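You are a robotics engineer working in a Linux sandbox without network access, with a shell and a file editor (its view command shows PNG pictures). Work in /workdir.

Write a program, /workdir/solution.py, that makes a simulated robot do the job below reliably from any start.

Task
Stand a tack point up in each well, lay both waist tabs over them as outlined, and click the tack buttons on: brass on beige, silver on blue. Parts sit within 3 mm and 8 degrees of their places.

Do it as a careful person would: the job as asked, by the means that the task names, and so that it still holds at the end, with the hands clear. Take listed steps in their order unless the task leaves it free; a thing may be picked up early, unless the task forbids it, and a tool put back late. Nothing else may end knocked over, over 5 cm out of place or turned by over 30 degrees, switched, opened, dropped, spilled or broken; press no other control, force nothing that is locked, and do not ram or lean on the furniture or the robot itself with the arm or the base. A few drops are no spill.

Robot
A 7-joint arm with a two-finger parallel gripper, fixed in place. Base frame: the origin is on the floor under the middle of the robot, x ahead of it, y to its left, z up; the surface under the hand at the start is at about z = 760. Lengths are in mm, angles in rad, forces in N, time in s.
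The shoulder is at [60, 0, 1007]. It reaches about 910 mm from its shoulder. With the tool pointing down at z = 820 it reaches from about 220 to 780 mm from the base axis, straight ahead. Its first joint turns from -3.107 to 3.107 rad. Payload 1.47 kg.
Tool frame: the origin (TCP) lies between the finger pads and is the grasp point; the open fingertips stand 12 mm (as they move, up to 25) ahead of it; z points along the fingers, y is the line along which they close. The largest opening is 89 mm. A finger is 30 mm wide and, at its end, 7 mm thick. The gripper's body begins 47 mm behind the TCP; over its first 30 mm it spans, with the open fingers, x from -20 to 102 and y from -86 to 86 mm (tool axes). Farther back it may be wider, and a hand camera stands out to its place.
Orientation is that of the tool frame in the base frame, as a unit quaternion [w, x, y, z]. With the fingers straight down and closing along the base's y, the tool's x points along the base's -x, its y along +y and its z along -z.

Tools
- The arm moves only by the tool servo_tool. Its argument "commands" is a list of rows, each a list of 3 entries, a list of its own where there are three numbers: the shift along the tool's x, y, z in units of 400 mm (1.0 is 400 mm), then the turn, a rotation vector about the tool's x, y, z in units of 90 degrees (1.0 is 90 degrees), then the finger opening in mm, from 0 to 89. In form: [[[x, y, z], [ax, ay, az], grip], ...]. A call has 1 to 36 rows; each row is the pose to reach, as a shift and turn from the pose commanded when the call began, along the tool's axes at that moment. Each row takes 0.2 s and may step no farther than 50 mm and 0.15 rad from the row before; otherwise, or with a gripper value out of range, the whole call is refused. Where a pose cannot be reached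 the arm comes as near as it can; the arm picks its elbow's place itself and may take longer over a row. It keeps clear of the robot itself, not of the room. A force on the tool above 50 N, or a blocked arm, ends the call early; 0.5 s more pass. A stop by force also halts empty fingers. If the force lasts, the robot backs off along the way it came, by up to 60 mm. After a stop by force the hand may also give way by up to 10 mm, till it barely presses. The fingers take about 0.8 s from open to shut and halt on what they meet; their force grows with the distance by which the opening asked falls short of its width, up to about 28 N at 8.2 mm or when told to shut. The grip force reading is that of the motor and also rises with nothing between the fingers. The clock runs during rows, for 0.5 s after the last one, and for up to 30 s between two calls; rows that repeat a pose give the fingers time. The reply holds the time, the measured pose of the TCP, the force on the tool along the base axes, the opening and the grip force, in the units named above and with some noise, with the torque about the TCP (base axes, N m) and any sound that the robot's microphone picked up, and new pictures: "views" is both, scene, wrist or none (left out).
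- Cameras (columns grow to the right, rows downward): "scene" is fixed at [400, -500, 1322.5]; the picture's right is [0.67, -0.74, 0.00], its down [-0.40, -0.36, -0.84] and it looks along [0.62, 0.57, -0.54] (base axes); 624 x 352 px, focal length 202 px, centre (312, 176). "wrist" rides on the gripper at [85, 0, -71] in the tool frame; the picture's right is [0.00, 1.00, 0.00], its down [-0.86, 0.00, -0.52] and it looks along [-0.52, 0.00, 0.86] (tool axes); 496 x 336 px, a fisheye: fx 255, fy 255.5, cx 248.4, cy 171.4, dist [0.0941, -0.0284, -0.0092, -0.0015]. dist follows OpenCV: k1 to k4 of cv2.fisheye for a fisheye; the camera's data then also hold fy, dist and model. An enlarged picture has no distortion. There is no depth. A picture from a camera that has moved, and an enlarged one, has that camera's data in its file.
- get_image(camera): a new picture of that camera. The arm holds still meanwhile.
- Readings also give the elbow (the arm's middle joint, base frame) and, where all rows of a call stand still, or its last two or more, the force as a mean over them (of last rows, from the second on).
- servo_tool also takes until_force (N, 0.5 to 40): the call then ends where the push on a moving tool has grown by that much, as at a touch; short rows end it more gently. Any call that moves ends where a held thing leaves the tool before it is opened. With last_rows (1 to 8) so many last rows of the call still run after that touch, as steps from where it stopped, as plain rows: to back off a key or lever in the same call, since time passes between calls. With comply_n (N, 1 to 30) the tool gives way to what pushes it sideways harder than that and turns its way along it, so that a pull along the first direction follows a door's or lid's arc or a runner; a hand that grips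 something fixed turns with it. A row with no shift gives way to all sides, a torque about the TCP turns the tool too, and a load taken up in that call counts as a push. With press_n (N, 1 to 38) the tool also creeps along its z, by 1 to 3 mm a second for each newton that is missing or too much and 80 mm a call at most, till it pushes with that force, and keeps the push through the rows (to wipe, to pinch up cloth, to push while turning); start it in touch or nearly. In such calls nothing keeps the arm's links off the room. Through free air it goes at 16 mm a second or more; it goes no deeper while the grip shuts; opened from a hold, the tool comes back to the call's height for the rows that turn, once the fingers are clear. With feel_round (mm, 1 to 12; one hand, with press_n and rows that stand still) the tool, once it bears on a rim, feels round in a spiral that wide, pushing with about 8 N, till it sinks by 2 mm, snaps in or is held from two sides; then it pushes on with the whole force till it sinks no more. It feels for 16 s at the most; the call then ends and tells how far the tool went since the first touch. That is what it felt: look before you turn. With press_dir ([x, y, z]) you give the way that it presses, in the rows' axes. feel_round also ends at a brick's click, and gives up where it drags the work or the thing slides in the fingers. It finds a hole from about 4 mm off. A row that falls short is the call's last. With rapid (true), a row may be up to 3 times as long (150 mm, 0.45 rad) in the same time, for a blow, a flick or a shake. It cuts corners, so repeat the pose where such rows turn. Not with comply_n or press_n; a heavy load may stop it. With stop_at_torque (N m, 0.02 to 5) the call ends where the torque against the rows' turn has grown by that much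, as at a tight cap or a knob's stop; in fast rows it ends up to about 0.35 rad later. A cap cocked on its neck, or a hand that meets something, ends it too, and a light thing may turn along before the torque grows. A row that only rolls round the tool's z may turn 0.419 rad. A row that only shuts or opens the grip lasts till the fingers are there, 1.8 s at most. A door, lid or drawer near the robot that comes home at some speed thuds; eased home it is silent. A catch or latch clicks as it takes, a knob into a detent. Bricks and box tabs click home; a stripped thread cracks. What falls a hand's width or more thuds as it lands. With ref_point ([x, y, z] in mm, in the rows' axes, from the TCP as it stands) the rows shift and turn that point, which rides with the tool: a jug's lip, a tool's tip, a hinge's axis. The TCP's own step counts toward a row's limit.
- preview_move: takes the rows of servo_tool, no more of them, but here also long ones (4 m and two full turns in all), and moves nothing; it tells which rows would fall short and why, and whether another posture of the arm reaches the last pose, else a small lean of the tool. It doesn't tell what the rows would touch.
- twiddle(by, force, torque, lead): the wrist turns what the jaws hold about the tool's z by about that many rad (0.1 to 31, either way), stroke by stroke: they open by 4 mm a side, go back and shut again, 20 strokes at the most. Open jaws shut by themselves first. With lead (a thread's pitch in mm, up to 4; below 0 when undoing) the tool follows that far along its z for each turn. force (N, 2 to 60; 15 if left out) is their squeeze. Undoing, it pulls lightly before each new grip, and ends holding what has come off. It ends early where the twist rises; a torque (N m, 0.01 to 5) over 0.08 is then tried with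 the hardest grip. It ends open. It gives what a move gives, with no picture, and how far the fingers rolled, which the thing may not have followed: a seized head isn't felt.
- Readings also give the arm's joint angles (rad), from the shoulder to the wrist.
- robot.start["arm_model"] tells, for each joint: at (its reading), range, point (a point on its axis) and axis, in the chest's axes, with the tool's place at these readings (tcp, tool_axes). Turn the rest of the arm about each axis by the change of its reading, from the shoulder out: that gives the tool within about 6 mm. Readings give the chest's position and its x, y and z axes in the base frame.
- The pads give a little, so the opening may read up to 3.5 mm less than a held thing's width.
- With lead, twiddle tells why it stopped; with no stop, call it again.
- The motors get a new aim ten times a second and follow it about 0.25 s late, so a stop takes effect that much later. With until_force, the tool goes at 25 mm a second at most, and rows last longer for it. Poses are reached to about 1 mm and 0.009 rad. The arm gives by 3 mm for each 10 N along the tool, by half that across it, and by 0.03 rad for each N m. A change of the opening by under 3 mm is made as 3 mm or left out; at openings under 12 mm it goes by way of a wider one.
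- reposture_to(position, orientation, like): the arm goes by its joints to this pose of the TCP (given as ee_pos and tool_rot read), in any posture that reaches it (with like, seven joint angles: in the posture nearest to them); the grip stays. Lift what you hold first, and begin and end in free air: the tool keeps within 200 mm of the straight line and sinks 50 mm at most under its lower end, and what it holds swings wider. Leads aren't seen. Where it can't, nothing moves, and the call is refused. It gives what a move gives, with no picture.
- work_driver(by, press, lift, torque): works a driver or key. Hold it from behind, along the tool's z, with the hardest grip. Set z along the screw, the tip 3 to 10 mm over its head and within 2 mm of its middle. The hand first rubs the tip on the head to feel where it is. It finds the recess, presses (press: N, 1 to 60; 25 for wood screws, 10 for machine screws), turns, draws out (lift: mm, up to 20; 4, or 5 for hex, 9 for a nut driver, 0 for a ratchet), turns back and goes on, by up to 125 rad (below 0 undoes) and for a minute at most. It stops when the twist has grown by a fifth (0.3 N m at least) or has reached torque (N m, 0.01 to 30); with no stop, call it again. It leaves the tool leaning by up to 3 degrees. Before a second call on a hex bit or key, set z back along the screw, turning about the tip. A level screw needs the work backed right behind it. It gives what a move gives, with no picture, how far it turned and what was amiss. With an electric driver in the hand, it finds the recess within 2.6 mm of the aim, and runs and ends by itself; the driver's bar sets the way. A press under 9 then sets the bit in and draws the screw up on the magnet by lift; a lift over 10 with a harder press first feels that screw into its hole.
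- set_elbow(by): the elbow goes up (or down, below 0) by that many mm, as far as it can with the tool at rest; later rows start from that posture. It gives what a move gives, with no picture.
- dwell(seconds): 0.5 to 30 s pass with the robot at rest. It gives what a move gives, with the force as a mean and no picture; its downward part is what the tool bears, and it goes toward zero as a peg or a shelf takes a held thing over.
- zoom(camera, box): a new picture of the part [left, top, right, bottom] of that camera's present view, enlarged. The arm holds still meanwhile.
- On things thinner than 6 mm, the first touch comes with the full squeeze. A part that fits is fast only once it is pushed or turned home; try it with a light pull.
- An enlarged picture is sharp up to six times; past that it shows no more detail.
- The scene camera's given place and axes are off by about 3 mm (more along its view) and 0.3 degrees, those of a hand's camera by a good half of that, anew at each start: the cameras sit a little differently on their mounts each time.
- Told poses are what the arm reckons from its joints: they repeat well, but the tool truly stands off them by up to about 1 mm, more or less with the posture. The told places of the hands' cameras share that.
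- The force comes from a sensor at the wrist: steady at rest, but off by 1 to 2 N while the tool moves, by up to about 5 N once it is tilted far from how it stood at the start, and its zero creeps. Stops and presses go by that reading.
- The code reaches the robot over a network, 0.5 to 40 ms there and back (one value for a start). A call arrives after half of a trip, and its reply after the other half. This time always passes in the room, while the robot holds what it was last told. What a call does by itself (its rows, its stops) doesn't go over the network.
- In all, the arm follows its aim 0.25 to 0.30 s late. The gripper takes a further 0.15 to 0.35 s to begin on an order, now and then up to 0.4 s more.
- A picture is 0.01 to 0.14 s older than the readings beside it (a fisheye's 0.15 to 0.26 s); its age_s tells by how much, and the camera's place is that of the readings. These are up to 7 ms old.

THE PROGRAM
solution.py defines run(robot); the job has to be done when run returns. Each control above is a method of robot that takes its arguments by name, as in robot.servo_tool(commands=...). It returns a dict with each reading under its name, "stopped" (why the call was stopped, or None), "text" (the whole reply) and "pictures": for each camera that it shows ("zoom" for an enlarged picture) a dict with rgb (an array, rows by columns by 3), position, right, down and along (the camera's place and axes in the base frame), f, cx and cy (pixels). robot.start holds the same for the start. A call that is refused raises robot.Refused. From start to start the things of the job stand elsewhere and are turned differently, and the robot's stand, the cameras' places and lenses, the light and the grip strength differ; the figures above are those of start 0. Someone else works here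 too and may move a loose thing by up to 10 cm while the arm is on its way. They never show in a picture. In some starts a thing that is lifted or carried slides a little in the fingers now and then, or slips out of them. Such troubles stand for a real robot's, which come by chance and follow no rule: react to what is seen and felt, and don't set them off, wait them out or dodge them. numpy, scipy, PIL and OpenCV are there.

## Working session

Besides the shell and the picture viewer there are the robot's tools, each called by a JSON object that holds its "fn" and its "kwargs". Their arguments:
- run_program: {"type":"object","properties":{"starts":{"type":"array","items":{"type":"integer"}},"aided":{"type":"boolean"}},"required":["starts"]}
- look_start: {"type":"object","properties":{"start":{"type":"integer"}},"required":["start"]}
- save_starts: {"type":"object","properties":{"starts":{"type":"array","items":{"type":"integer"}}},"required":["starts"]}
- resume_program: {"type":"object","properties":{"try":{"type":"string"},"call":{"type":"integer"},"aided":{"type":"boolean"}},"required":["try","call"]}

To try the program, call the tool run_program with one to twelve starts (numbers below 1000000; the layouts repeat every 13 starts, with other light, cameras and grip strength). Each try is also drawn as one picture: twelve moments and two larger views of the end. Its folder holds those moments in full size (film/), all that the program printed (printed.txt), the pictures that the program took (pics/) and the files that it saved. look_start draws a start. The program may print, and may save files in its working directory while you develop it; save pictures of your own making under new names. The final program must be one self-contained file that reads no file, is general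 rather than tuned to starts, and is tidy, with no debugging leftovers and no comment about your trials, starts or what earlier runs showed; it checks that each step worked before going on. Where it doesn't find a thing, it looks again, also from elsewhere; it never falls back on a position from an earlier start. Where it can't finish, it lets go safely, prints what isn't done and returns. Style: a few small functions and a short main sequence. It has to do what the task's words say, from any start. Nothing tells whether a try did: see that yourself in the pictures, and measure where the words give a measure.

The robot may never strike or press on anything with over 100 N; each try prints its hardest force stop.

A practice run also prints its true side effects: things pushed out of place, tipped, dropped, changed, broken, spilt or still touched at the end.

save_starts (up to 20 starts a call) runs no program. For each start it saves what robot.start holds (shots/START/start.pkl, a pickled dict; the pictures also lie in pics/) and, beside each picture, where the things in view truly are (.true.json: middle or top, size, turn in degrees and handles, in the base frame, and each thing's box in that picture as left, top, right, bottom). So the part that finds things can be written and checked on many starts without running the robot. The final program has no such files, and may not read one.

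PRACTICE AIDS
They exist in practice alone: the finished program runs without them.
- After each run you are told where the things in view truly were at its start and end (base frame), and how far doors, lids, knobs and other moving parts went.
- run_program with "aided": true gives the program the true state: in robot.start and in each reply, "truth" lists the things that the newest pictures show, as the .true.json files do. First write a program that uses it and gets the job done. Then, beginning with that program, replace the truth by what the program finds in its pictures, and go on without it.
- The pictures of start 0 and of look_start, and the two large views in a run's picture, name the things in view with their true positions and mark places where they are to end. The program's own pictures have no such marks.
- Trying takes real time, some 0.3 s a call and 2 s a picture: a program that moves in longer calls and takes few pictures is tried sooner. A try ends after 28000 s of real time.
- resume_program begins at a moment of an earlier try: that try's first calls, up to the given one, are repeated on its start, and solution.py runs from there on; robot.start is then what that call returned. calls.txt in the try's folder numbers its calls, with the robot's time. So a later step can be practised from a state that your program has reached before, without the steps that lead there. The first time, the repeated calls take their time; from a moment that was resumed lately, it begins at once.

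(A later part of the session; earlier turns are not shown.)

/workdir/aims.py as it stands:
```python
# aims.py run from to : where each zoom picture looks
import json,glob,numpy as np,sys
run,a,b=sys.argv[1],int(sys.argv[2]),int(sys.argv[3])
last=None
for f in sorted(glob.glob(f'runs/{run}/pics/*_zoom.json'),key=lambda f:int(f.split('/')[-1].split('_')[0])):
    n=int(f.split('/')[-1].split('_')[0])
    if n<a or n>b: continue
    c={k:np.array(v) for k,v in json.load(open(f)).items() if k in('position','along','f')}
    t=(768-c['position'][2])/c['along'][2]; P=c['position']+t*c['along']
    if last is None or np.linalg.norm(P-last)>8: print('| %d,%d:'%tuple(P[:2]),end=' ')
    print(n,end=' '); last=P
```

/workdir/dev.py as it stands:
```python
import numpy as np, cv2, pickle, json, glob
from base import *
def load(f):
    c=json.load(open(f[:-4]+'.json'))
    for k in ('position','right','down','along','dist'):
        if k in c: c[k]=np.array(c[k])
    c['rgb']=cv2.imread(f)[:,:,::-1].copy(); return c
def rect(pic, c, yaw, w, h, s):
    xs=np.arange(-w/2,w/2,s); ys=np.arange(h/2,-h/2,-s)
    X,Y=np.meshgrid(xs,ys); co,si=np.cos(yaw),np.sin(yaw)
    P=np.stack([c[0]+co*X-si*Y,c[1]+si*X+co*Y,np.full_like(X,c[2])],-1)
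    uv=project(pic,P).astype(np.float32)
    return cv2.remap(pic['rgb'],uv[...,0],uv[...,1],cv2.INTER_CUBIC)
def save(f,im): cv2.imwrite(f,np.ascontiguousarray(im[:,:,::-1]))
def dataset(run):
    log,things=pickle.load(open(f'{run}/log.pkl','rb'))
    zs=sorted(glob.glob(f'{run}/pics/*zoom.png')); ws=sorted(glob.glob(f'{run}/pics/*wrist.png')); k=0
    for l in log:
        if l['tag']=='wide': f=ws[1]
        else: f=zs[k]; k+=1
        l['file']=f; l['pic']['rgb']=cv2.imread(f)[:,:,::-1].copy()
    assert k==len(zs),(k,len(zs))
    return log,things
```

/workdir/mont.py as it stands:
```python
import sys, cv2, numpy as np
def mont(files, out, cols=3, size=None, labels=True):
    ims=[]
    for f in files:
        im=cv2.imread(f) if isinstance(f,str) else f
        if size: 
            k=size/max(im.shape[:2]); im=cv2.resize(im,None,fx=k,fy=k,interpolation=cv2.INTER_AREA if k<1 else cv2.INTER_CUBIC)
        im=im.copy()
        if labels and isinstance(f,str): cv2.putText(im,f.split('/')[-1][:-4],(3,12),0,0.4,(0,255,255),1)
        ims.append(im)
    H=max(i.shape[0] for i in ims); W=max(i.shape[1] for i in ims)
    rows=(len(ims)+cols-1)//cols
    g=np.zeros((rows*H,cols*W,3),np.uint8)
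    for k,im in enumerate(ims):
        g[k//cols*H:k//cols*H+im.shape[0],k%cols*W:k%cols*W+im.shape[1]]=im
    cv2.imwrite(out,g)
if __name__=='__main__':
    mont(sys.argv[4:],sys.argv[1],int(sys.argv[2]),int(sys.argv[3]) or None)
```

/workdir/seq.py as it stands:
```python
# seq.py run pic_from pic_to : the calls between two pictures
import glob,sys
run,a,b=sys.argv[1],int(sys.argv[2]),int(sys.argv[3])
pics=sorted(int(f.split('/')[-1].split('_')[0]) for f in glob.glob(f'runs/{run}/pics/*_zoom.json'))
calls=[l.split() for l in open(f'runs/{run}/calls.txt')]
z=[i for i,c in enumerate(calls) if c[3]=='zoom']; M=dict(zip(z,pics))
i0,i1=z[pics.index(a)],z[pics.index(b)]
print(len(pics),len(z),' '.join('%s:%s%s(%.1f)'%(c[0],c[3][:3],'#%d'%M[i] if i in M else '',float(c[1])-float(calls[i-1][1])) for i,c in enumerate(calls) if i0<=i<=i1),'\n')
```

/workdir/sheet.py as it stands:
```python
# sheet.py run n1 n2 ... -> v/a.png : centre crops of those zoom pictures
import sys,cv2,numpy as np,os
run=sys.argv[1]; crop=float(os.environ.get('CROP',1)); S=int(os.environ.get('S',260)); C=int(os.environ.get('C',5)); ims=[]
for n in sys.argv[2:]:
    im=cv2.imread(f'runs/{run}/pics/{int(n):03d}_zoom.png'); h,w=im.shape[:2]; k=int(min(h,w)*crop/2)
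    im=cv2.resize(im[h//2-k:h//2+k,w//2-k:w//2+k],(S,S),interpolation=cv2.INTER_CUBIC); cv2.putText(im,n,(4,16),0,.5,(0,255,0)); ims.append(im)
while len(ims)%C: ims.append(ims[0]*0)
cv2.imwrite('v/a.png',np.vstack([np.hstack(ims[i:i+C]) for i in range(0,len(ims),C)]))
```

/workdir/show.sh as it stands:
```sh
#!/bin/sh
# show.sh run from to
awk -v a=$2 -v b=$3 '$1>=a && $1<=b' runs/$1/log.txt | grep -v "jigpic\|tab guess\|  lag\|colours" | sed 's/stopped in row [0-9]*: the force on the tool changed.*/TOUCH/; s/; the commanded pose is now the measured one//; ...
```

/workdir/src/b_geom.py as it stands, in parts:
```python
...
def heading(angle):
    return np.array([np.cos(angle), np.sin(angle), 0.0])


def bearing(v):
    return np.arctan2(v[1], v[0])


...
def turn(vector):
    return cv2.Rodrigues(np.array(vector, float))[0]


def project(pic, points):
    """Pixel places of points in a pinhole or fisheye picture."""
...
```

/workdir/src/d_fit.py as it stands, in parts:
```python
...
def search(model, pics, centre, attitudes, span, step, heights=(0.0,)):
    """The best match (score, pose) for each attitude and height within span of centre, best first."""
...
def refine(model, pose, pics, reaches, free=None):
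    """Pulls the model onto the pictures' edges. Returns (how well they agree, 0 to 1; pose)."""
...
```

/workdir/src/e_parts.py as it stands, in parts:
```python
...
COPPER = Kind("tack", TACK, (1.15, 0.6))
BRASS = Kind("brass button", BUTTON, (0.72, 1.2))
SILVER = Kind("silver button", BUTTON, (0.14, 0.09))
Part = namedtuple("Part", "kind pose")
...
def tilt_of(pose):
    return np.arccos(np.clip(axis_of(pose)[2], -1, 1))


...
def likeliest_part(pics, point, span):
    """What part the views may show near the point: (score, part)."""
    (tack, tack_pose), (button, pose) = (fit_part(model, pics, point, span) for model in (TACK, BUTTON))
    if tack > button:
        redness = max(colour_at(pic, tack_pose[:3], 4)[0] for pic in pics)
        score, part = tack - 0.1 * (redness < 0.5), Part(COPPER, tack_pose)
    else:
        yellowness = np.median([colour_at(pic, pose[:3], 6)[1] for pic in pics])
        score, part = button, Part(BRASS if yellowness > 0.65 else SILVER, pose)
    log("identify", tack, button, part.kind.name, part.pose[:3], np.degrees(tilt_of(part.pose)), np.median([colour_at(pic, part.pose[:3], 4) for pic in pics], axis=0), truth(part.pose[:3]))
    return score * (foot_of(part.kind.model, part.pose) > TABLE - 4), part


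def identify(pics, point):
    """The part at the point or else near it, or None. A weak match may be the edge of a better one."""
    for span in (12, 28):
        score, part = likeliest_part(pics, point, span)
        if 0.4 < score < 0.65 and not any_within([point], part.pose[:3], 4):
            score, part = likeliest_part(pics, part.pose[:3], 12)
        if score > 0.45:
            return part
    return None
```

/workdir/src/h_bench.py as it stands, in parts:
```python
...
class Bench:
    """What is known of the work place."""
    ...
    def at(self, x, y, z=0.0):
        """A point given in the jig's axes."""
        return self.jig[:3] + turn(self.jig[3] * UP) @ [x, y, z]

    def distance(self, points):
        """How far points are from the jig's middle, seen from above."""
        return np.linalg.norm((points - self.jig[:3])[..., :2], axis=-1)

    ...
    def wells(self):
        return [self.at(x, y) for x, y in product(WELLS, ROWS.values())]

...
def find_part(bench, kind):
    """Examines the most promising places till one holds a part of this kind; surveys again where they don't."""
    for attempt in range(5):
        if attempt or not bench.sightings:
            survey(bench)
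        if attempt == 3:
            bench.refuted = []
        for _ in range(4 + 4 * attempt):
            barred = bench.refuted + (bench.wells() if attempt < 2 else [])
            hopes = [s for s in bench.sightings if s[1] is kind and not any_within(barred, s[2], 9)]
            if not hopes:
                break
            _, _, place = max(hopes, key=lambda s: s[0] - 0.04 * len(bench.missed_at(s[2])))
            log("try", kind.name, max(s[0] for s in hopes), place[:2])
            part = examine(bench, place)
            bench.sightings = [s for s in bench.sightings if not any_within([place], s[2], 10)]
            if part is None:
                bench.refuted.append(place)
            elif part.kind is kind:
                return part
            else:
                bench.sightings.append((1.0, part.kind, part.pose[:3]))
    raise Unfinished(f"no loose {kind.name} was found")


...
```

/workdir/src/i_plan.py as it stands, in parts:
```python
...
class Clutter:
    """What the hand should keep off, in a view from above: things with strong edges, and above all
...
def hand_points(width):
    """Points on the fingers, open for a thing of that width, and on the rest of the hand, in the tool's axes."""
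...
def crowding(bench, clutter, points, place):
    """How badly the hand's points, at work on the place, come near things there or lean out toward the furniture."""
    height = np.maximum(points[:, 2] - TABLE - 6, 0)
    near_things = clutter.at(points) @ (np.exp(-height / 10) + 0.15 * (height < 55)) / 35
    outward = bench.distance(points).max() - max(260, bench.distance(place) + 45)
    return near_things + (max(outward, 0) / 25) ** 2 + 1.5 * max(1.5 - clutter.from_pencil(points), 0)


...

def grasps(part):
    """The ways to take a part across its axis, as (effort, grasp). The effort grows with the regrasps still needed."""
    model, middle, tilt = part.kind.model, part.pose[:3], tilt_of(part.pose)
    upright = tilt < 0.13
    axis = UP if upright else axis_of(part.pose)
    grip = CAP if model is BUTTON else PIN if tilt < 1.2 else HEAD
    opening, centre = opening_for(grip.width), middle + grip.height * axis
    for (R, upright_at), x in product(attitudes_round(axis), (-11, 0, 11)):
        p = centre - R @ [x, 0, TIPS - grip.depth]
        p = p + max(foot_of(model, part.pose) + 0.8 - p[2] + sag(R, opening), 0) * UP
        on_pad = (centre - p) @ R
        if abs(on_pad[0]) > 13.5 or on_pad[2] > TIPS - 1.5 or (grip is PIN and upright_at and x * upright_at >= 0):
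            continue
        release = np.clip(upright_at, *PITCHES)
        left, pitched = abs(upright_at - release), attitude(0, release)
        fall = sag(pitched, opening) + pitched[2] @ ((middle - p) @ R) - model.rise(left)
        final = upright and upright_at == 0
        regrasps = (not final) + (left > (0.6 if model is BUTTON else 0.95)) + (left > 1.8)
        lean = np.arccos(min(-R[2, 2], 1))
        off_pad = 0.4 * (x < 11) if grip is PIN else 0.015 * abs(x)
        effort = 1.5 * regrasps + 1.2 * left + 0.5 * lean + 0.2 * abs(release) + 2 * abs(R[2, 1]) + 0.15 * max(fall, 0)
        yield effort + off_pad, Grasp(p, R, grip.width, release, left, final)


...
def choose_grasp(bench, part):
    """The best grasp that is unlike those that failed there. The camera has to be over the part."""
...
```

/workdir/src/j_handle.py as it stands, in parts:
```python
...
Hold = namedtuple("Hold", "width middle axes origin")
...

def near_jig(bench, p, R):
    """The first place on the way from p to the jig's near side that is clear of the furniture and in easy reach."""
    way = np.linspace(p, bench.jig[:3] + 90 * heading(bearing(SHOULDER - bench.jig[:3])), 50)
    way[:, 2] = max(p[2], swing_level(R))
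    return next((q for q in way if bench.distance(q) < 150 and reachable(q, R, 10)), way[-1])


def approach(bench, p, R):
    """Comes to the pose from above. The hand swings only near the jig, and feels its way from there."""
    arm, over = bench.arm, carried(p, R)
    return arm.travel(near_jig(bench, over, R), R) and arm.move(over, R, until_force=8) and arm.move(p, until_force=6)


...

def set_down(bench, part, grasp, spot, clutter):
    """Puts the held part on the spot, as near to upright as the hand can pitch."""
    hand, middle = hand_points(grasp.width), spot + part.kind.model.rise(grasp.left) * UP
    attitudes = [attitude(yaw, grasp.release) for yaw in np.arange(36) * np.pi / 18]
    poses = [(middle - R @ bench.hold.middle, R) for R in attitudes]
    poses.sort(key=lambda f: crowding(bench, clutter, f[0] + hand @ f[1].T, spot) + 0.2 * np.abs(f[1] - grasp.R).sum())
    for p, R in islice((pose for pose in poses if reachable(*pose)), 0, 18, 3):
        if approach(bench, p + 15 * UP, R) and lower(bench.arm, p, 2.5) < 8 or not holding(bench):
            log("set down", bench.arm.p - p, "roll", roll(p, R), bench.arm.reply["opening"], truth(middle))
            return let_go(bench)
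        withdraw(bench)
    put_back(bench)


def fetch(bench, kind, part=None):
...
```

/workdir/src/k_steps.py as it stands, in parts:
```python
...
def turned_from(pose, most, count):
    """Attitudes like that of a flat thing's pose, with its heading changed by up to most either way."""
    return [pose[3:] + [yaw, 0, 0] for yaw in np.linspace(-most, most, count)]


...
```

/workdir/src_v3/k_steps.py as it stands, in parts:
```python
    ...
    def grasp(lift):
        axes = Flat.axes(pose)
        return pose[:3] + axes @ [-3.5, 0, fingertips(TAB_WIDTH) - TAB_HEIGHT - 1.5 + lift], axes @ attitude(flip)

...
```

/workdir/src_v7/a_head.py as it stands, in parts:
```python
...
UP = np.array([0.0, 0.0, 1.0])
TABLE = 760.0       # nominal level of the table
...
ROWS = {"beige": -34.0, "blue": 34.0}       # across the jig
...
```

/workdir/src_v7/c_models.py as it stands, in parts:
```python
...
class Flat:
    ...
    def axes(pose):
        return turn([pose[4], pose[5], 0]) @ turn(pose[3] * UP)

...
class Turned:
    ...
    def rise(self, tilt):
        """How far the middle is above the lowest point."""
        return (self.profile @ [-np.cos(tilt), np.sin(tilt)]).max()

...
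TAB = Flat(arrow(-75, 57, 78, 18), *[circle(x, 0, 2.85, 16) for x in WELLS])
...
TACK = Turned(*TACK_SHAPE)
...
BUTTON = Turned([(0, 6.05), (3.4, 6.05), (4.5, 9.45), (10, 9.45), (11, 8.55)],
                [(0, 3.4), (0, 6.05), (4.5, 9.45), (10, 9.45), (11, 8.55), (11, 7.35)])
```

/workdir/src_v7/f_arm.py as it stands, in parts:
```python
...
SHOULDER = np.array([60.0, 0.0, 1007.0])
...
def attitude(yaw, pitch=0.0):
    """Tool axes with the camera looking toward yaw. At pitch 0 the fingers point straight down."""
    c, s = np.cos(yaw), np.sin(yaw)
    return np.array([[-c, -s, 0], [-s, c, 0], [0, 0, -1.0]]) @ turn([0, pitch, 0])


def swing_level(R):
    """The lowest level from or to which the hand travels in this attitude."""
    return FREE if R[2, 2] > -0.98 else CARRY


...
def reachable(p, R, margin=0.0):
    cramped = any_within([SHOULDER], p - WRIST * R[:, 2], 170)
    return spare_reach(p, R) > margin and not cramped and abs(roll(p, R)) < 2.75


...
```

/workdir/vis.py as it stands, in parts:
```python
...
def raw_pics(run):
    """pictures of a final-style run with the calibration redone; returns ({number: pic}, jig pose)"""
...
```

```bash
cd /workdir && python3 - <<'E'
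def sub(p,a,b):
    s=open(p).read(); assert s.count(a)==1,(p,a); open(p,'w').write(s.replace(a,b))
sub('src/e_parts.py','''    """What part the views may show near the point: (score, part)."""''','''    """What part the views may show near the point: (score, part). A button on its side gets a lead,
    since its flanks mirror the table and give faint edges."""''')
sub('src/e_parts.py',"score, part = button, Part(BRASS if","score, part = button + 0.06 * (0.7 < tilt_of(pose) < 2.2), Part(BRASS if")
sub('src/e_parts.py',"if score > 0.45:","if score > 0.47:")
sub('src/h_bench.py','''            barred = bench.refuted + (bench.wells() if attempt < 2 else [])
''','''            barred = bench.refuted + (bench.wells() if attempt < 2 else [bench.at(*well) for well in bench.clicked])
''')
sub('src/i_plan.py','''def grasps(part):''','''def stays_lying(model, tilt):
    """Whether a part that is let go at this tilt falls on its side rather than upright."""
    return tilt > (0.6 if model is BUTTON else 0.95)


def grasps(part):''')
sub('src/i_plan.py',"(left > (0.6 if model is BUTTON else 0.95))","stays_lying(model, left)")
s=open('src/j_handle.py').read()
a=s[s.index('def near_jig('):s.index('def approach(')]
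sub('src/j_handle.py',a,'''def near_jig(bench, p, R):
    """The first place on the way from p to the jig that is clear of the furniture and in easy reach.
    If possible it is also well back from the table's near edge, in case something falls."""
    middle, across = bench.jig[:3], heading(bench.jig[3] + np.pi / 2)
    across = across * np.sign(across @ (SHOULDER - middle))
    way = np.vstack([np.linspace(p, middle + shift * heading(bearing(SHOULDER - middle)), 50) for shift in (0, 90)])
    way[:, 2] = max(p[2], swing_level(R))
    places = [q for q in way if bench.distance(q) < 150 and reachable(q, R, 10)]
    return min(places, key=lambda q: max((q - middle) @ across, 45), default=way[-1])


''')
a=s[s.index('def set_down('):s.index('    for p, R in islice((pose for pose in poses')]
sub('src/j_handle.py',a,'''def set_down(bench, part, grasp, spot, clutter):
    """Puts the held part on the spot, as near to upright as the hand can pitch. One that will still lie there
    mustn't point at the base, or the arm couldn't get into place to stand it up."""
    hand, middle = hand_points(grasp.width), spot + part.kind.model.rise(grasp.left) * UP
    inward = heading(bearing(SHOULDER - spot)) * stays_lying(part.kind.model, grasp.left)

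    def cost(pose):
        p, R = pose
        pointing = max(inward @ R @ bench.hold.axes[:, 2], 0)
        return crowding(bench, clutter, p + hand @ R.T, spot) + 0.2 * np.abs(R - grasp.R).sum() + 4 * pointing

    attitudes = [attitude(yaw, grasp.release) for yaw in np.arange(36) * np.pi / 18]
    poses = sorted(((middle - R @ bench.hold.middle, R) for R in attitudes), key=cost)
''')
E
./build.sh; sed -n '/^def set_down/,/^def fetch/p' src/j_handle.py; python3 aims.py 055_start111 88 1451 | sed 's/: [0-9]* [0-9 ]*/& /g' | awk 'BEGIN{RS="|"} {n=NF-1; printf "%s%s(%d) ", $1,$2,n}' | fold -w 3000
```

```text
1412 solution.py
def set_down(bench, part, grasp, spot, clutter):
    """Puts the held part on the spot, as near to upright as the hand can pitch. One that will still lie there
    mustn't point at the base, or the arm couldn't get into place to stand it up."""
    hand, middle = hand_points(grasp.width), spot + part.kind.model.rise(grasp.left) * UP
    inward = heading(bearing(SHOULDER - spot)) * stays_lying(part.kind.model, grasp.left)

    def cost(pose):
        p, R = pose
        pointing = max(inward @ R @ bench.hold.axes[:, 2], 0)
        return crowding(bench, clutter, p + hand @ R.T, spot) + 0.2 * np.abs(R - grasp.R).sum() + 4 * pointing

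    attitudes = [attitude(yaw, grasp.release) for yaw in np.arange(36) * np.pi / 18]
    poses = sorted(((middle - R @ bench.hold.middle, R) for R in attitudes), key=cost)
    for p, R in islice((pose for pose in poses if reachable(*pose)), 0, 18, 3):
        if approach(bench, p + 15 * UP, R) and lower(bench.arm, p, 2.5) < 8 or not holding(bench):
            log("set down", bench.arm.p - p, "roll", roll(p, R), bench.arm.reply["opening"], truth(middle))
            return let_go(bench)
        withdraw(bench)
    put_back(bench)


def fetch(bench, kind, part=None):
(-1) 530,300:91(5) 278,511:118(4) 302,479:133(2) 529,486:141(5) 301,479:165(4) 333,436:186(2) 177,535:193(5) 333,435:216(4) 333,551:230(2) 604,409:238(4) 589,424:252(1) 334,550:261(3) 356,518:274(2) 362,314:280(5) 357,519:303(4) 388,475:317(2) 630,443:324(4) 342,493:335(1) 624,424:344(1) 196,504:362(5) 388,474:384(4) 255,619:415(4) 367,522:436(4) 309,486:450(4) 369,517:464(3) 208,672:474(4) 312,483:495(4) 365,525:510(4) 278,511:516(4) 497,447:525(5) 279,510:547(6) 301,478:571(4) 521,539:580(4) 503,552:594(1) 301,478:602(6) 333,435:625(4) 648,385:634(3) 235,450:644(3) 489,231:655(3) 411,293:665(4) 343,493:675(1) 404,310:681(1) 411,292:693(4) 342,494:703(1) 433,305:709(1) 415,292:718(4) 343,494:728(1) 407,308:734(1) 196,505:753(4) 210,505:766(1) 333,435:774(6) 333,551:799(3) 410,485:811(3) 405,492:823(1) 411,485:838(3) 420,469:850(1) 311,483:858(3) 334,550:873(2) 341,560:880(3) 25,430:890(3) 168,353:900(3) 428,413:911(3) 254,673:921(3) 264,408:933(4) 471,290:939(4) 591,496:946(4) 384,615:952(4) 176,734:958(4) 55,526:964(4) 381,458:971(4) 391,458:985(1) 334,551:993(4) 357,518:1006(2) 364,527:1013(4) 342,496:1023(1) 378,502:1029(1) 196,504:1054(5) 357,518:1075(4) 388,474:1092(2) 397,484:1099(3) 156,365:1109(3) 367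,510:1119(3) 14,438:1129(3) 225,620:1140(3) 286,342:1152(4) 494,224:1158(4) 615,428:1164(4) 408,548:1170(4) 201,666:1176(4) 78,459:1182(4) 299,479:1190(3) 355,470:1200(4) 342,493:1210(1) 369,474:1216(1) 197,506:1237(4) 204,498:1251(1) 389,475:1259(4) 370,518:1279(3) 209,673:1289(4) 311,483:1310(4) 365,526:1324(4) 334,551:1330(4) 343,563:1339(1) 330,561:1342(1) 338,556:1345(1) 236,448:1349(4) 232,460:1362(1) 334,550:1370(6) 355,518:1395(4) 490,231:1403(4) 486,238:1416(1) 357,519:1424(6) 388,474:1447(4) 
```

```bash
cd /workdir && python3 aims.py 055_start111 795 1020; echo; python3 seq.py 055_start111 799 811;  python3 seq.py 055_start111 850 880; python3 seq.py 055_start111 985 1013; python3 seq.py 055_start111 1054 1099
```

```text
| 333,551: 799 800 801 | 410,485: 811 814 817 | 405,492: 823 | 411,485: 838 841 844 | 420,469: 850 | 311,483: 858 859 860 | 334,550: 873 874 | 341,560: 880 883 886 | 25,430: 890 893 896 | 168,353: 900 903 907 | 428,413: 911 914 917 | 254,673: 921 924 927 | 264,408: 933 934 935 936 | 471,290: 939 940 942 943 | 591,496: 946 947 948 949 | 384,615: 952 953 954 955 | 176,734: 958 959 960 961 | 55,526: 964 965 966 967 | 381,458: 971 974 977 978 | 391,458: 985 | 334,551: 993 994 1002 1003 | 357,518: 1006 1007 | 364,527: 1013 1016 1019 1020 
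413 413 738:zoo#799(0.0) 739:zoo#800(0.2) 740:zoo#801(0.1) 741:ser(2.1) 742:ser(1.4) 743:ser(1.1) 744:rep(1.3) 745:dwe(1.5) 746:get(0.0) 747:ser(3.0) 748:rep(2.9) 749:dwe(1.5) 750:zoo#811(0.0) 

413 413 788:zoo#850(0.0) 789:ser(2.3) 790:ser(3.4) 791:ser(2.4) 792:ser(1.8) 793:ser(1.1) 794:rep(1.0) 795:dwe(1.5) 796:zoo#858(0.1) 797:zoo#859(0.1) 798:zoo#860(0.0) 799:ser(1.3) 800:rep(2.2) 801:dwe(1.6) 802:ser(4.1) 803:ser(2.7) 804:ser(4.3) 805:ser(1.9) 806:ser(1.8) 807:ser(1.3) 808:rep(0.9) 809:dwe(1.5) 810:zoo#873(0.1) 811:zoo#874(0.1) 812:ser(1.8) 813:ser(1.3) 814:ser(1.2) 815:rep(2.9) 816:dwe(1.5) 817:zoo#880(0.0) 

413 413 919:zoo#985(0.0) 920:ser(1.7) 921:ser(3.3) 922:ser(1.7) 923:ser(1.8) 924:ser(1.1) 925:rep(3.3) 926:dwe(1.5) 927:zoo#993(0.0) 928:zoo#994(0.1) 929:ser(2.9) 930:ser(3.0) 931:ser(1.9) 932:ser(1.8) 933:ser(1.1) 934:rep(0.8) 935:dwe(1.5) 936:zoo#1002(0.0) 937:zoo#1003(0.2) 938:rep(1.1) 939:dwe(1.5) 940:zoo#1006(0.1) 941:zoo#1007(0.1) 942:ser(2.0) 943:ser(1.3) 944:ser(1.2) 945:rep(2.9) 946:dwe(1.5) 947:zoo#1013(0.0) 

413 413 984:zoo#1054(0.1) 985:rep(1.8) 986:dwe(1.5) 987:zoo#1057(0.0) 988:rep(2.1) 989:dwe(1.5) 990:zoo#1060(0.0) 991:zoo#1061(3.5) 992:ser(2.4) 993:rep(2.3) 994:dwe(1.5) 995:ser(1.2) 996:ser(2.4) 997:zoo#1067(0.0) 998:ser(1.7) 999:ser(3.3) 1000:ser(1.5) 1001:ser(2.0) 1002:ser(1.1) 1003:rep(2.1) 1004:dwe(1.5) 1005:zoo#1075(0.1) 1006:zoo#1076(0.1) 1007:ser(2.9) 1008:ser(2.5) 1009:ser(1.3) 1010:ser(1.2) 1011:ser(3.2) 1012:ser(1.9) 1013:ser(1.7) 1014:ser(1.2) 1015:rep(0.8) 1016:dwe(1.5) 1017:zoo#1088(0.0) 1018:zoo#1089(0.2) 1019:rep(1.0) 1020:dwe(1.5) 1021:zoo#1092(0.0) 1022:zoo#1093(0.2) 1023:ser(2.2) 1024:ser(1.3) 1025:ser(1.1) 1026:rep(2.9) 1027:dwe(1.5) 1028:zoo#1099(0.0) 
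```

```bash
cd /workdir && CROP=1 C=6 S=215 python3 sheet.py 055_start111 510 774 799 801 817 823 844 850 873 874 886 977 1003 1007 1019 1089 1093 1105 1206 1273 1295 1330 1345 1447 2>&1 | tail -1; ls runs/055_start111/pics | grep -E '^(110[0-9]|120[0-9]|127[0-9]|129[0-9]).*png' | tr '\n' ' '
```

```text
AttributeError: 'NoneType' object has no attribute 'shape'
1102_zoom.png 1105_zoom.png 1109_zoom.png 1200_zoom.png 1203_zoom.png 1206_zoom.png 1207_zoom.png 1275_wrist.png 1279_zoom.png 1292_zoom.png 1295_zoom.png 
```

```bash
cd /workdir && CROP=1 C=6 S=215 python3 sheet.py 055_start111 510 774 799 801 817 823 844 850 873 874 886 977 1003 1007 1019 1089 1093 1105 1206 1285 1295 1330 1345 1447 2>&1 | tail -1
```

```text
(no output)
```

View /workdir/v/a.png

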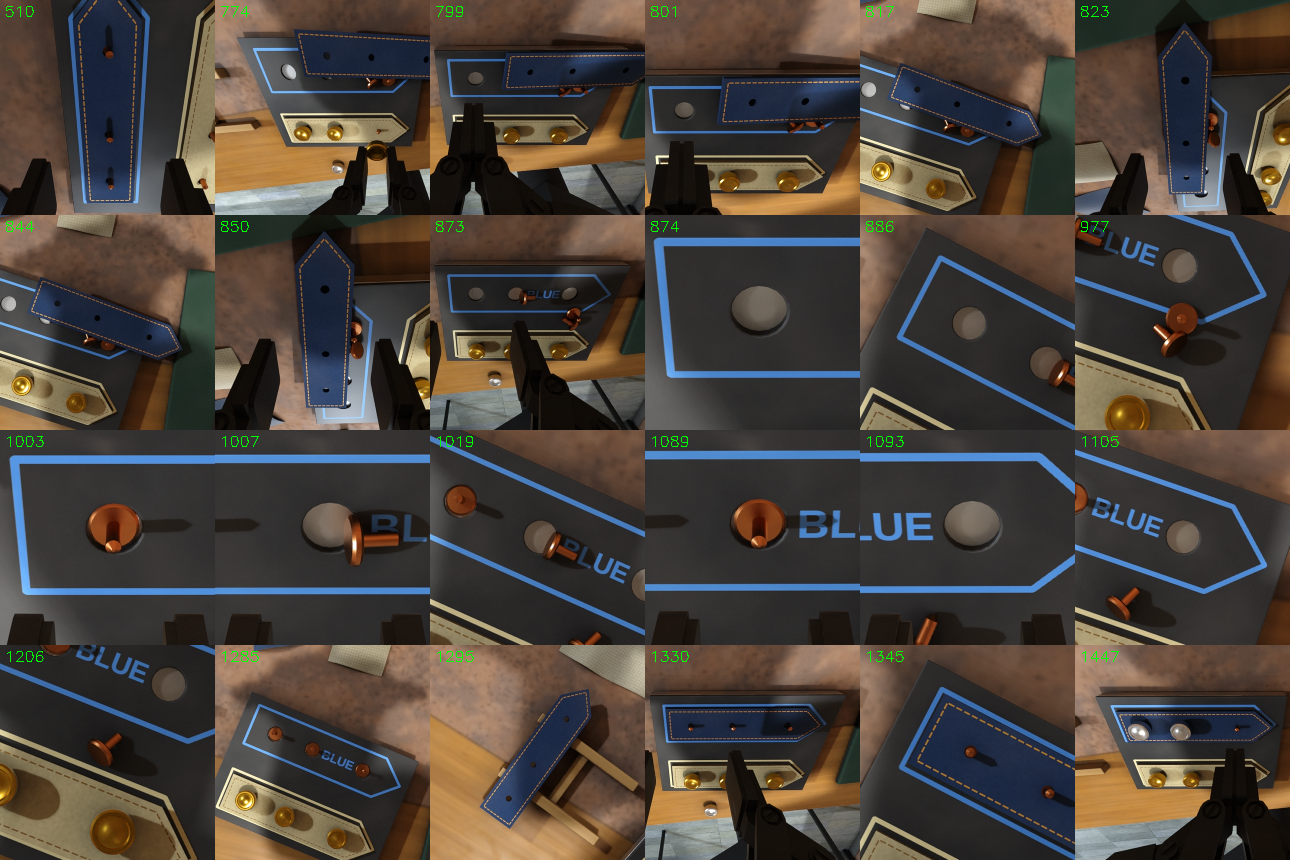

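```bash
cd /workdir && python3 aims.py 055_start111 505 780; echo; CROP=1 C=6 S=215 python3 sheet.py 055_start111 516 547 571 602 625 675 703 728 760 2>&1 | tail -1
```

```text
| 365,525: 510 511 512 513 | 278,511: 516 517 518 519 | 497,447: 525 528 532 533 539 | 279,510: 547 548 549 550 559 560 | 301,478: 571 572 573 574 | 521,539: 580 583 586 587 | 503,552: 594 | 301,478: 602 603 604 605 613 614 | 333,435: 625 626 627 628 | 648,385: 634 637 640 | 235,450: 644 647 650 | 489,231: 655 658 661 | 411,293: 665 668 671 672 | 343,493: 675 | 404,310: 681 | 411,292: 693 696 699 700 | 342,494: 703 | 433,305: 709 | 415,292: 718 721 724 725 | 343,494: 728 | 407,308: 734 | 196,505: 753 756 759 760 | 210,505: 766 | 333,435: 774 775 776 777 
```

```bash
cd /workdir && CROP=1 C=4 S=320 python3 sheet.py 055_start111 516 547 571 602 625 675 703 728 2>&1 | tail -1
```

```text
(no output)
```

View /workdir/v/a.png

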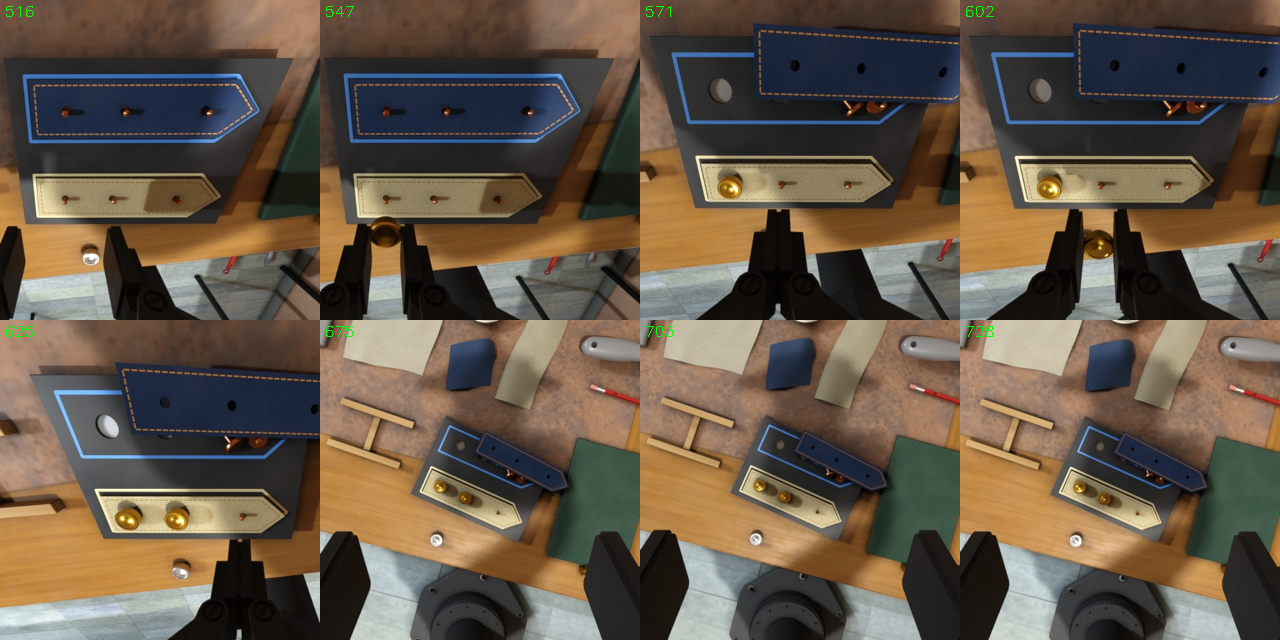

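```bash
cd /workdir && python3 seq.py 055_start111 547 571; ./show.sh 048_start81 575 660 | cut -c1-120 | grep -v "identify\|  lower" | tail -32; CROP=1 C=4 S=320 python3 sheet.py 055_start111 548 549 559 560
```

```text
413 413 494:zoo#547(0.0) 495:zoo#548(0.1) 496:zoo#549(0.1) 497:zoo#550(0.0) 498:ser(2.6) 499:ser(4.0) 500:ser(1.9) 501:ser(1.8) 502:ser(1.1) 503:rep(0.8) 504:dwe(1.5) 505:zoo#559(0.0) 506:zoo#560(0.2) 507:ser(1.8) 508:ser(2.3) 509:ser(2.7) 510:ser(3.2) 511:ser(3.1) 512:ser(2.9) 513:ser(1.4) 514:ser(1.1) 515:rep(0.9) 516:dwe(1.5) 517:zoo#571(0.1) 

 587 927 near 0.87 [-0.41 -0.03 0. ] 
 589 932 lower [0.06 0.19 -0. ] 
 590 934 shut 18.40 [0.3, -0.7, 0.4]
 592 937 picked True 18.40
 595 941 jig 0.88 0.59 [0.4 -0.18] -0.02
 596 941 upright 8 -inf 0.79 [0.03 -0.48 0. ] #62
 597 941 upright 11 -inf 0.79 [1.5 -0.19 0. ] #63
 597 941 in hand [-11.15 -0.11 23.13] [-10.13 1. 23.13] [-11.15 1.01 24.14]
 599 948 lower [0.92 1. 1.42] TOUCH
 605 956 jig 0.90 0.63 [0.4 -0.21] -0.03
 606 956 upright 11 -inf 0.90 [-0.49 0.04 0. ] #65
 609 962 lower [0.62 0.61 1.39] TOUCH
 610 966 press 15 [-0.9, -2.0, 13.3] [1.32 1.21 0.19] 0 None
 611 969 heard: snap
 611 969 press 22 [-1.0, -1.9, 20.6] [0.52 1.31 -0.81] 1 None
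 614 974 ===== brass button 3
 617 977 jig 0.85 0.34 [-2.7 -1.45] -0.00
 618 977 upright 11 -inf 0.10 [3.51 -4.65 0. ] #67
 618 977 try brass button 0.85 [619.9 330.09]
 631 993 grasp 1.43 0.16 w 18.90 pitch 0.00 rel 0.00 left 0.00 roll -2.60 [-11. 0. 23.15]
 637 1011 near 0.89 [-0.27 -0.26 0. ] 
 639 1016 lower [-0.29 0.23 1.94] TOUCH
 641 1018 shut 18.70 [0.3, -0.5, 0.1]
 643 1022 picked True 18.70
 646 1027 jig 0.85 0.36 [-2.43 -1.3 ] -0.01
 647 1027 upright 8 -inf 0.80 [-0.67 -0.39 0. ] #69
 648 1027 upright 11 -inf 0.83 [1.79 0.14 0. ] #70
 648 1027 in hand [-11.44 -0.3 26.07] [-9.99 0.75 26.07] [-11.44 0.76 27.56]
 650 1034 lower [0.41 0.74 1.28] TOUCH
 656 1041 jig 0.65 0.49 [-0.41 -0.09] 0.02
 657 1041 upright 11 -inf 0.90 [-1.24 -0.18 0. ] #72
 660 1048 lower [0.29 0.58 1.19] TOUCH
```

View /workdir/v/a.png

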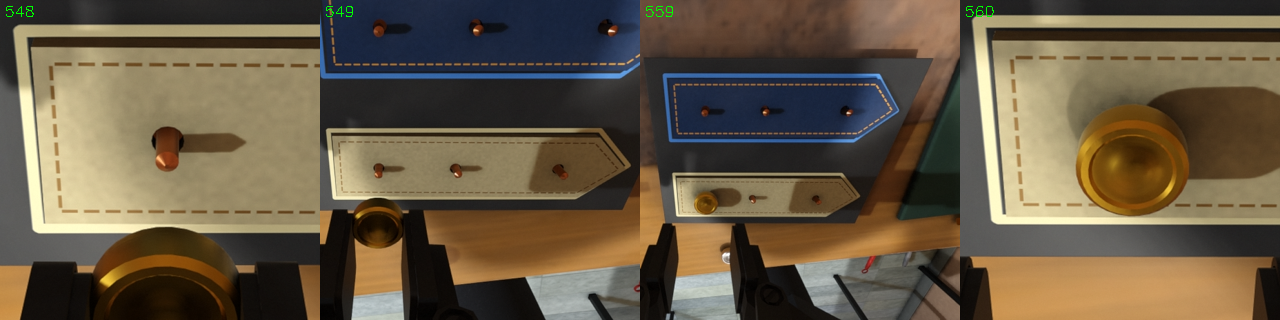

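```bash
cd /workdir && grep -n "log(" src/k_steps.py | cut -c1-260 | sed -n 1,30p; grep -A14 "===== the beige tab" runs/038_start8/log.txt | cut -c1-200 | grep -v "tabs\|jigpic" ; grep -h -A32 "===== the beige tab" runs/023_start43/log.txt | cut -c1-200 | tail -22
```

```text
25:    log("upright", model.height, model.front, score, pose[:3] - point, truth(point), keep(model.height, model.front, point))
38:    log("in hand", middle, seen, slid)
59:    log("lean", np.degrees(tilt_of(refine(TACK, pose, [bench.arm.seen], (0.7, 0.4, 0.4), free=[0, 1, 3, 4])[1])))
131:        log("tab near", score, x, width, pose[:3], np.degrees(pose[3:]), truth(pose[:3] - 2 * UP))
147:    log("tab guess", keep(pose))
152:    log("tab in hand", score, hold.middle, seen.middle, np.degrees(Rotation.from_matrix(seen.axes @ hold.axes.T).as_rotvec()), truth(pose[:3] - 2 * UP, arm.R))
185:        log("rest", arm.p - p, arm.reply["force"], arm.reply["opening"], truth(middle - 2 * UP))
196:    log("covered", np.linalg.norm(contrast), keep())
204:    log("colours", colour_at(arm.seen, bench.at(x, ROWS[name], TAB_HEIGHT), 10), middle is not None and colour_at(arm.seen, middle, 1.5))
252:                log("press", force, arm.reply["force"], arm.p - p, arm.clicks - heard, arm.reply["stopped"])
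285:        log("well", state)
 360  556 ===== the beige tab
 376  579 tab 0.45 [396.97 613.22 773.29] [314.67  12.53 -11.97] T:copper [-7.   8.8  4.7] tilt 0
 386  595 tab 0.94 [217.02 639.04 775.87] [51.68  0.81  0.67] T:beige [ 2.   2.  -1.9] tilt 0 yaw 51.0
 392  609 tab near 0.97 -3.50 36.00 [217.12 638.68 775.87] [51.74  0.81  0.67] T:beige [1.9 2.3 0.1] tilt 0 yaw 51.0
 394  614   lower [ 0.53 -0.07  0.29] 
 395  617 shut 36.00 [0.4, 0.3, -0.1]
 397  620 LEAN 6
 400  624 upright 15 -inf 0.83 [-0.84  0.15  0.  ] T:copper [1.8 1.3 0.9] tilt 0 #35
 401  624 upright 15 -inf 0.88 [-0.63  0.17  0.  ] T:copper [1.7 0.8 0.9] tilt 0 #36
 402  624 upright 15 -inf 0.85 [-0.64  0.73  0.  ] T:copper [0.8 1.3 0.9] tilt 0 #37
 403  624 tab guess #38
 403  624 tab in hand 0.69 [ 3.25 -0.44 19.05] [ 3.86  0.83 19.24] [-1.35 -0.19  0.04] T:beige [ 2.2 -1.1  0.3] tilt 3 yaw -45.0
 403  624 LEAN 0
 409  636   lower [0.46 0.14 1.73] stopped in row 20: the force on the tool changed by as much 
 373  540 upright 15 -inf 0.86 [0.03 0.45 0.  ] T:copper [ 0.6 -0.2  0.5] tilt 0 #38
 374  540 tab guess #39
 374  540 tab in hand 0.69 [ 3.56 -0.38 18.85] [ 2.46 -1.08 19.03] [-0.63  0.05 -0.05] T:beige [2.2 0.3 0.3] tilt 1 yaw -45.0
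 380  553   lower [0.14 0.65 1.47] stopped in row 20: the force on the tool changed by as much 
 384  558 upright 8 -inf 0.71 [ 0.21 -0.05  0.  ] T:copper [ 0.2 -0.6 -4. ] tilt 0 #40
 384  558 colours [0.25 0.28] [1.35 0.79]
 385  558 upright 8 -inf 0.78 [0.07 0.15 0.  ] T:copper [-0.1 -1.3 -4. ] tilt 0 #41
 385  558 colours [0.29 0.3 ] [1.48 0.78]
 386  558 upright 8 -inf 0.84 [0.16 0.72 0.  ] T:copper [ 0.6 -0.2 -4. ] tilt 0 #42
 386  558 colours [0.3  0.31] [1.45 0.75]
 386  558 ===== the blue tab
 392  567 tabs blue (0.82 [ 26.4  697.16] [-0.43 -0.34])
 402  581 tab 0.92 0.77 [ 27.63 696.18 775.49] [50.35  0.21  0.15] T:blue [ 1.4 -0.2 -1.5] tilt 0 yaw 50.0
 408  591 tab near 0.96 [ 27.6  695.77 775.49] [50.43  0.21  0.15] T:blue [1.4 0.2 0.5] tilt 0 yaw 50.0
 410  597   lower [ 0.38 -0.1  -0.44] 
 411  599 shut 36.00 [-0.1, 0.2, 0.4]
 416  606 jig 0.57 0.50 [-0.12  0.12] 0.12
 416  606 jigpic #43
 417  606 upright 15 -inf 0.82 [0.56 0.49 0.  ] T:copper [ 0.5  0.2 -0.5] tilt 0 #44
 418  606 upright 15 -inf 0.85 [0.67 0.2  0.  ] T:copper [ 1.1 -0.7 -0.5] tilt 0 #45
 419  606 upright 15 -inf 0.89 [-0.3   0.49  0.  ] T:copper [-0.2 -0.6 -0.5] tilt 0 #46
 420  606 tab guess #47
```

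```bash
cd /workdir && cat > t_off.py <<'E'
from vis import *
for run in sys.argv[1:]:
    get,jig,ns=raw_pics(run); A=turn(jig[3]*UP); print(run)
    for name,y in ROWS.items():
        out=[]
        for n in ns[len(ns)//3:]:
            c=json.load(open(f'runs/{run}/pics/{n:03d}_zoom.json'))
            if c['position'][2]>1000 or c['f']>900: continue
            pic=get(n); pose=np.r_[jig[:3]+A@[0,y,4],jig[3],0,0]; uv=project(pic,TAB.at(pose)); h,w=pic['rgb'].shape[:2]
            if ((uv>0)&(uv<[w,h])).all(1).mean()<0.95: continue
            s,p=search(TAB,[pic],pose[:3],turned_from(pose,0.02,3),3.5,0.5)[0]
            if s<0.55: continue
            q,p=refine(TAB,p,[pic],(0.8,0.5,0.5),free=[0,1,3])
            out.append('%d:%.1f,%.1f'%(n,*((p[:3]-pose[:3])@A)[:2]))
        print('  ',name,' '.join(out[:6]+['..']+out[-3:]))
E
python3 t_off.py 054_start100 054_start102 054_start103 054_start104 055_start112
```

```text
054_start100
   beige 483:0.2,4.6 511:0.1,5.2 657:2.8,1.8 668:-0.8,0.3 722:-0.5,-0.0 724:-0.4,-0.2 .. 1042:-0.6,-1.4 1046:0.4,-0.9 1050:1.2,-0.5
   blue 469:-0.9,2.0 478:-0.9,1.4 483:0.3,1.7 511:0.3,2.0 519:0.4,1.8 523:1.7,2.2 .. 1055:0.9,-1.4 1059:0.5,-1.0 1063:1.2,-0.6
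054_start102
   beige 595:-1.1,0.9 660:-1.4,1.2 662:-1.3,1.0 691:-1.3,0.9 693:-1.2,0.8 702:-1.3,0.8 .. 1183:-3.0,-1.2 1187:-1.5,-1.0 1191:-1.3,-1.0
   blue 537:3.5,2.2 548:1.8,2.2 642:3.0,-1.0 654:0.5,0.6 660:-0.1,0.5 691:0.3,0.3 .. 1195:-3.2,-1.3 1199:-0.2,-1.2 1203:-0.8,-1.3
054_start103
   beige 338:1.7,-0.3 450:1.1,0.3 459:1.9,0.6 494:2.8,1.1 506:-1.1,-0.5 560:-1.4,-0.7 .. 933:-2.7,1.5 937:-0.2,2.5 941:-0.3,1.4
   blue 338:1.6,-2.9 450:1.9,-1.5 459:1.9,-1.4 543:2.0,-1.2 554:-0.1,-0.6 560:-0.5,-1.0 .. 933:-2.8,1.2 937:-0.4,1.1 941:-1.1,1.1
054_start104
   beige 399:-0.0,4.0 579:-0.7,0.4 644:-0.7,0.6 646:-0.6,0.6 674:-0.9,0.6 676:-0.8,0.6 .. 965:0.8,-1.3 969:0.6,-1.0 973:1.7,-0.9
   blue 399:0.6,1.8 408:0.6,1.9 412:2.6,2.4 523:1.8,3.3 532:-0.2,2.0 638:-0.1,0.4 .. 977:1.6,-1.2 981:-1.9,-1.1 985:1.7,-1.2
055_start112
   beige 518:0.2,0.5 584:-0.1,1.7 586:-0.0,1.6 613:0.0,1.5 615:0.0,1.4 625:-0.2,1.2 .. 725:-1.7,-2.3 996:-0.2,-0.5 1000:0.2,-1.3
   blue 463:2.4,1.0 471:2.2,0.9 577:-0.5,0.5 584:-2.2,1.0 613:-2.0,0.8 625:-2.2,1.0 .. 1000:-0.8,-1.4 1004:-3.3,-1.4 1012:2.9,0.4
```

```bash
cd /workdir && cat > t_chain.py <<'E'
from vis import *
import types
def chain(run,n,spots,cases):
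    get,jig,ns=raw_pics(run); pic=get(n)
    bench=Bench(types.SimpleNamespace(look=lambda *a:pic,face=lambda *a,**k:True)); bench.jig=jig
    clutter=Clutter(pic,np.r_[jig[:2],TABLE],200); got={}
    def fake(b,p,R): got['R']=R; return True
    globals().update(approach=fake,lower=lambda *a:0,let_go=lambda b:None); bench.arm.p=np.zeros(3); bench.arm.reply={'opening':0}
    for kind,tilt0 in cases:
        out=[]
        for az in np.radians(np.arange(0,360,20)+7 if tilt0<3 else [0]):
            tilt=tilt0; steps=''
            for k in range(7):
                m=kind.model; pose=np.r_[spots[k%2],TABLE+m.rise(tilt),(tilt*heading(az+np.pi/2))[:2]]; part=Part(kind,pose)
                g=choose_grasp(bench,part); bench.hold=Hold(g.width,(pose[:3]-g.p)@g.R,g.R.T@turn([pose[3],pose[4],0]),None)
                set_down(bench,part,g,np.r_[spots[(k+1)%2],TABLE],clutter)
                ax=got['R']@bench.hold.axes[:,2]; t=np.arccos(ax[2]); az=bearing(ax); steps+='p' if g.width in(3.3,11) else 'g'
                tilt=(0 if t<1.05 else 2.04) if m is TACK else 0 if t<0.72 else 1.03 if t<1.27 else np.pi/2 if t<1.9 else np.pi
                if tilt==0: break
            out.append(steps)
        print(kind.name,round(tilt0,2),' '.join(out),flush=True)
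cases=[(COPPER,2.04),(SILVER,np.pi/2),(SILVER,1.03),(SILVER,3.14)]
chain('055_start107',243,[(280,379),(313,339)],cases)
chain('055_start111',675,[(196,505),(260,410)],cases)
E
time timeout 500 python3 t_chain.py
```

```text
Traceback (most recent call last):
  File "/workdir/t_chain.py", line 23, in <module>
    chain('055_start107',243,[(280,379),(313,339)],cases)
    ~~~~~^^^^^^^^^^^^^^^^^^^^^^^^^^^^^^^^^^^^^^^^^^^^^^^^
  File "/workdir/t_chain.py", line 16, in chain
    set_down(bench,part,g,np.r_[spots[(k+1)%2],TABLE],clutter)
    ~~~~~~~~^^^^^^^^^^^^^^^^^^^^^^^^^^^^^^^^^^^^^^^^^^^^^^^^^^
  File "/workdir/src/j_handle.py", line 137, in set_down
    if approach(bench, p + 15 * UP, R) and lower(bench.arm, p, 2.5) < 8 or not holding(bench):
       ~~~~~~~~^^^^^^^^^^^^^^^^^^^^^^^
  File "/workdir/src/j_handle.py", line 28, in approach
    return arm.travel(near_jig(bench, over, R), R) and arm.move(over, R, until_force=8) and arm.move(p, until_force=6)
           ^^^^^^^^^^
AttributeError: 'types.SimpleNamespace' object has no attribute 'travel'

real	0m0.623s
user	0m0.769s
sys	0m0.050s
```

```bash
cd /workdir && sed -i 's/    globals().update(approach=fake/    import vis; vis.__dict__.update(approach=fake/' t_chain.py && time timeout 560 python3 t_chain.py
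```

```text
tack 2.04 g g g g g g g g g g g gg gg g g g g g
silver button 1.57 g g g g g g g g g g g gg gggg g g g g g
silver button 1.03 g g ggg g ggg ggg g g g g g g g g ggg ggg g g
silver button 3.14 gg
tack 2.04 g g g g g g gg gg g g gg gg gg gg g g g g
silver button 1.57 g g g g g g gggg gg g g gg gg gggg gggg g g g g
silver button 1.03 g g ggg g ggg g g g g g g g g g ggg ggg g g
silver button 3.14 gg/workdir/t_chain.py:17: RuntimeWarning: invalid value encountered in arccos
  ax=got['R']@bench.hold.axes[:,2]; t=np.arccos(ax[2]); az=bearing(ax); steps+='p' if g.width in(3.3,11) else 'g'

real	0m26.635s
user	0m26.746s
sys	0m0.064s
```

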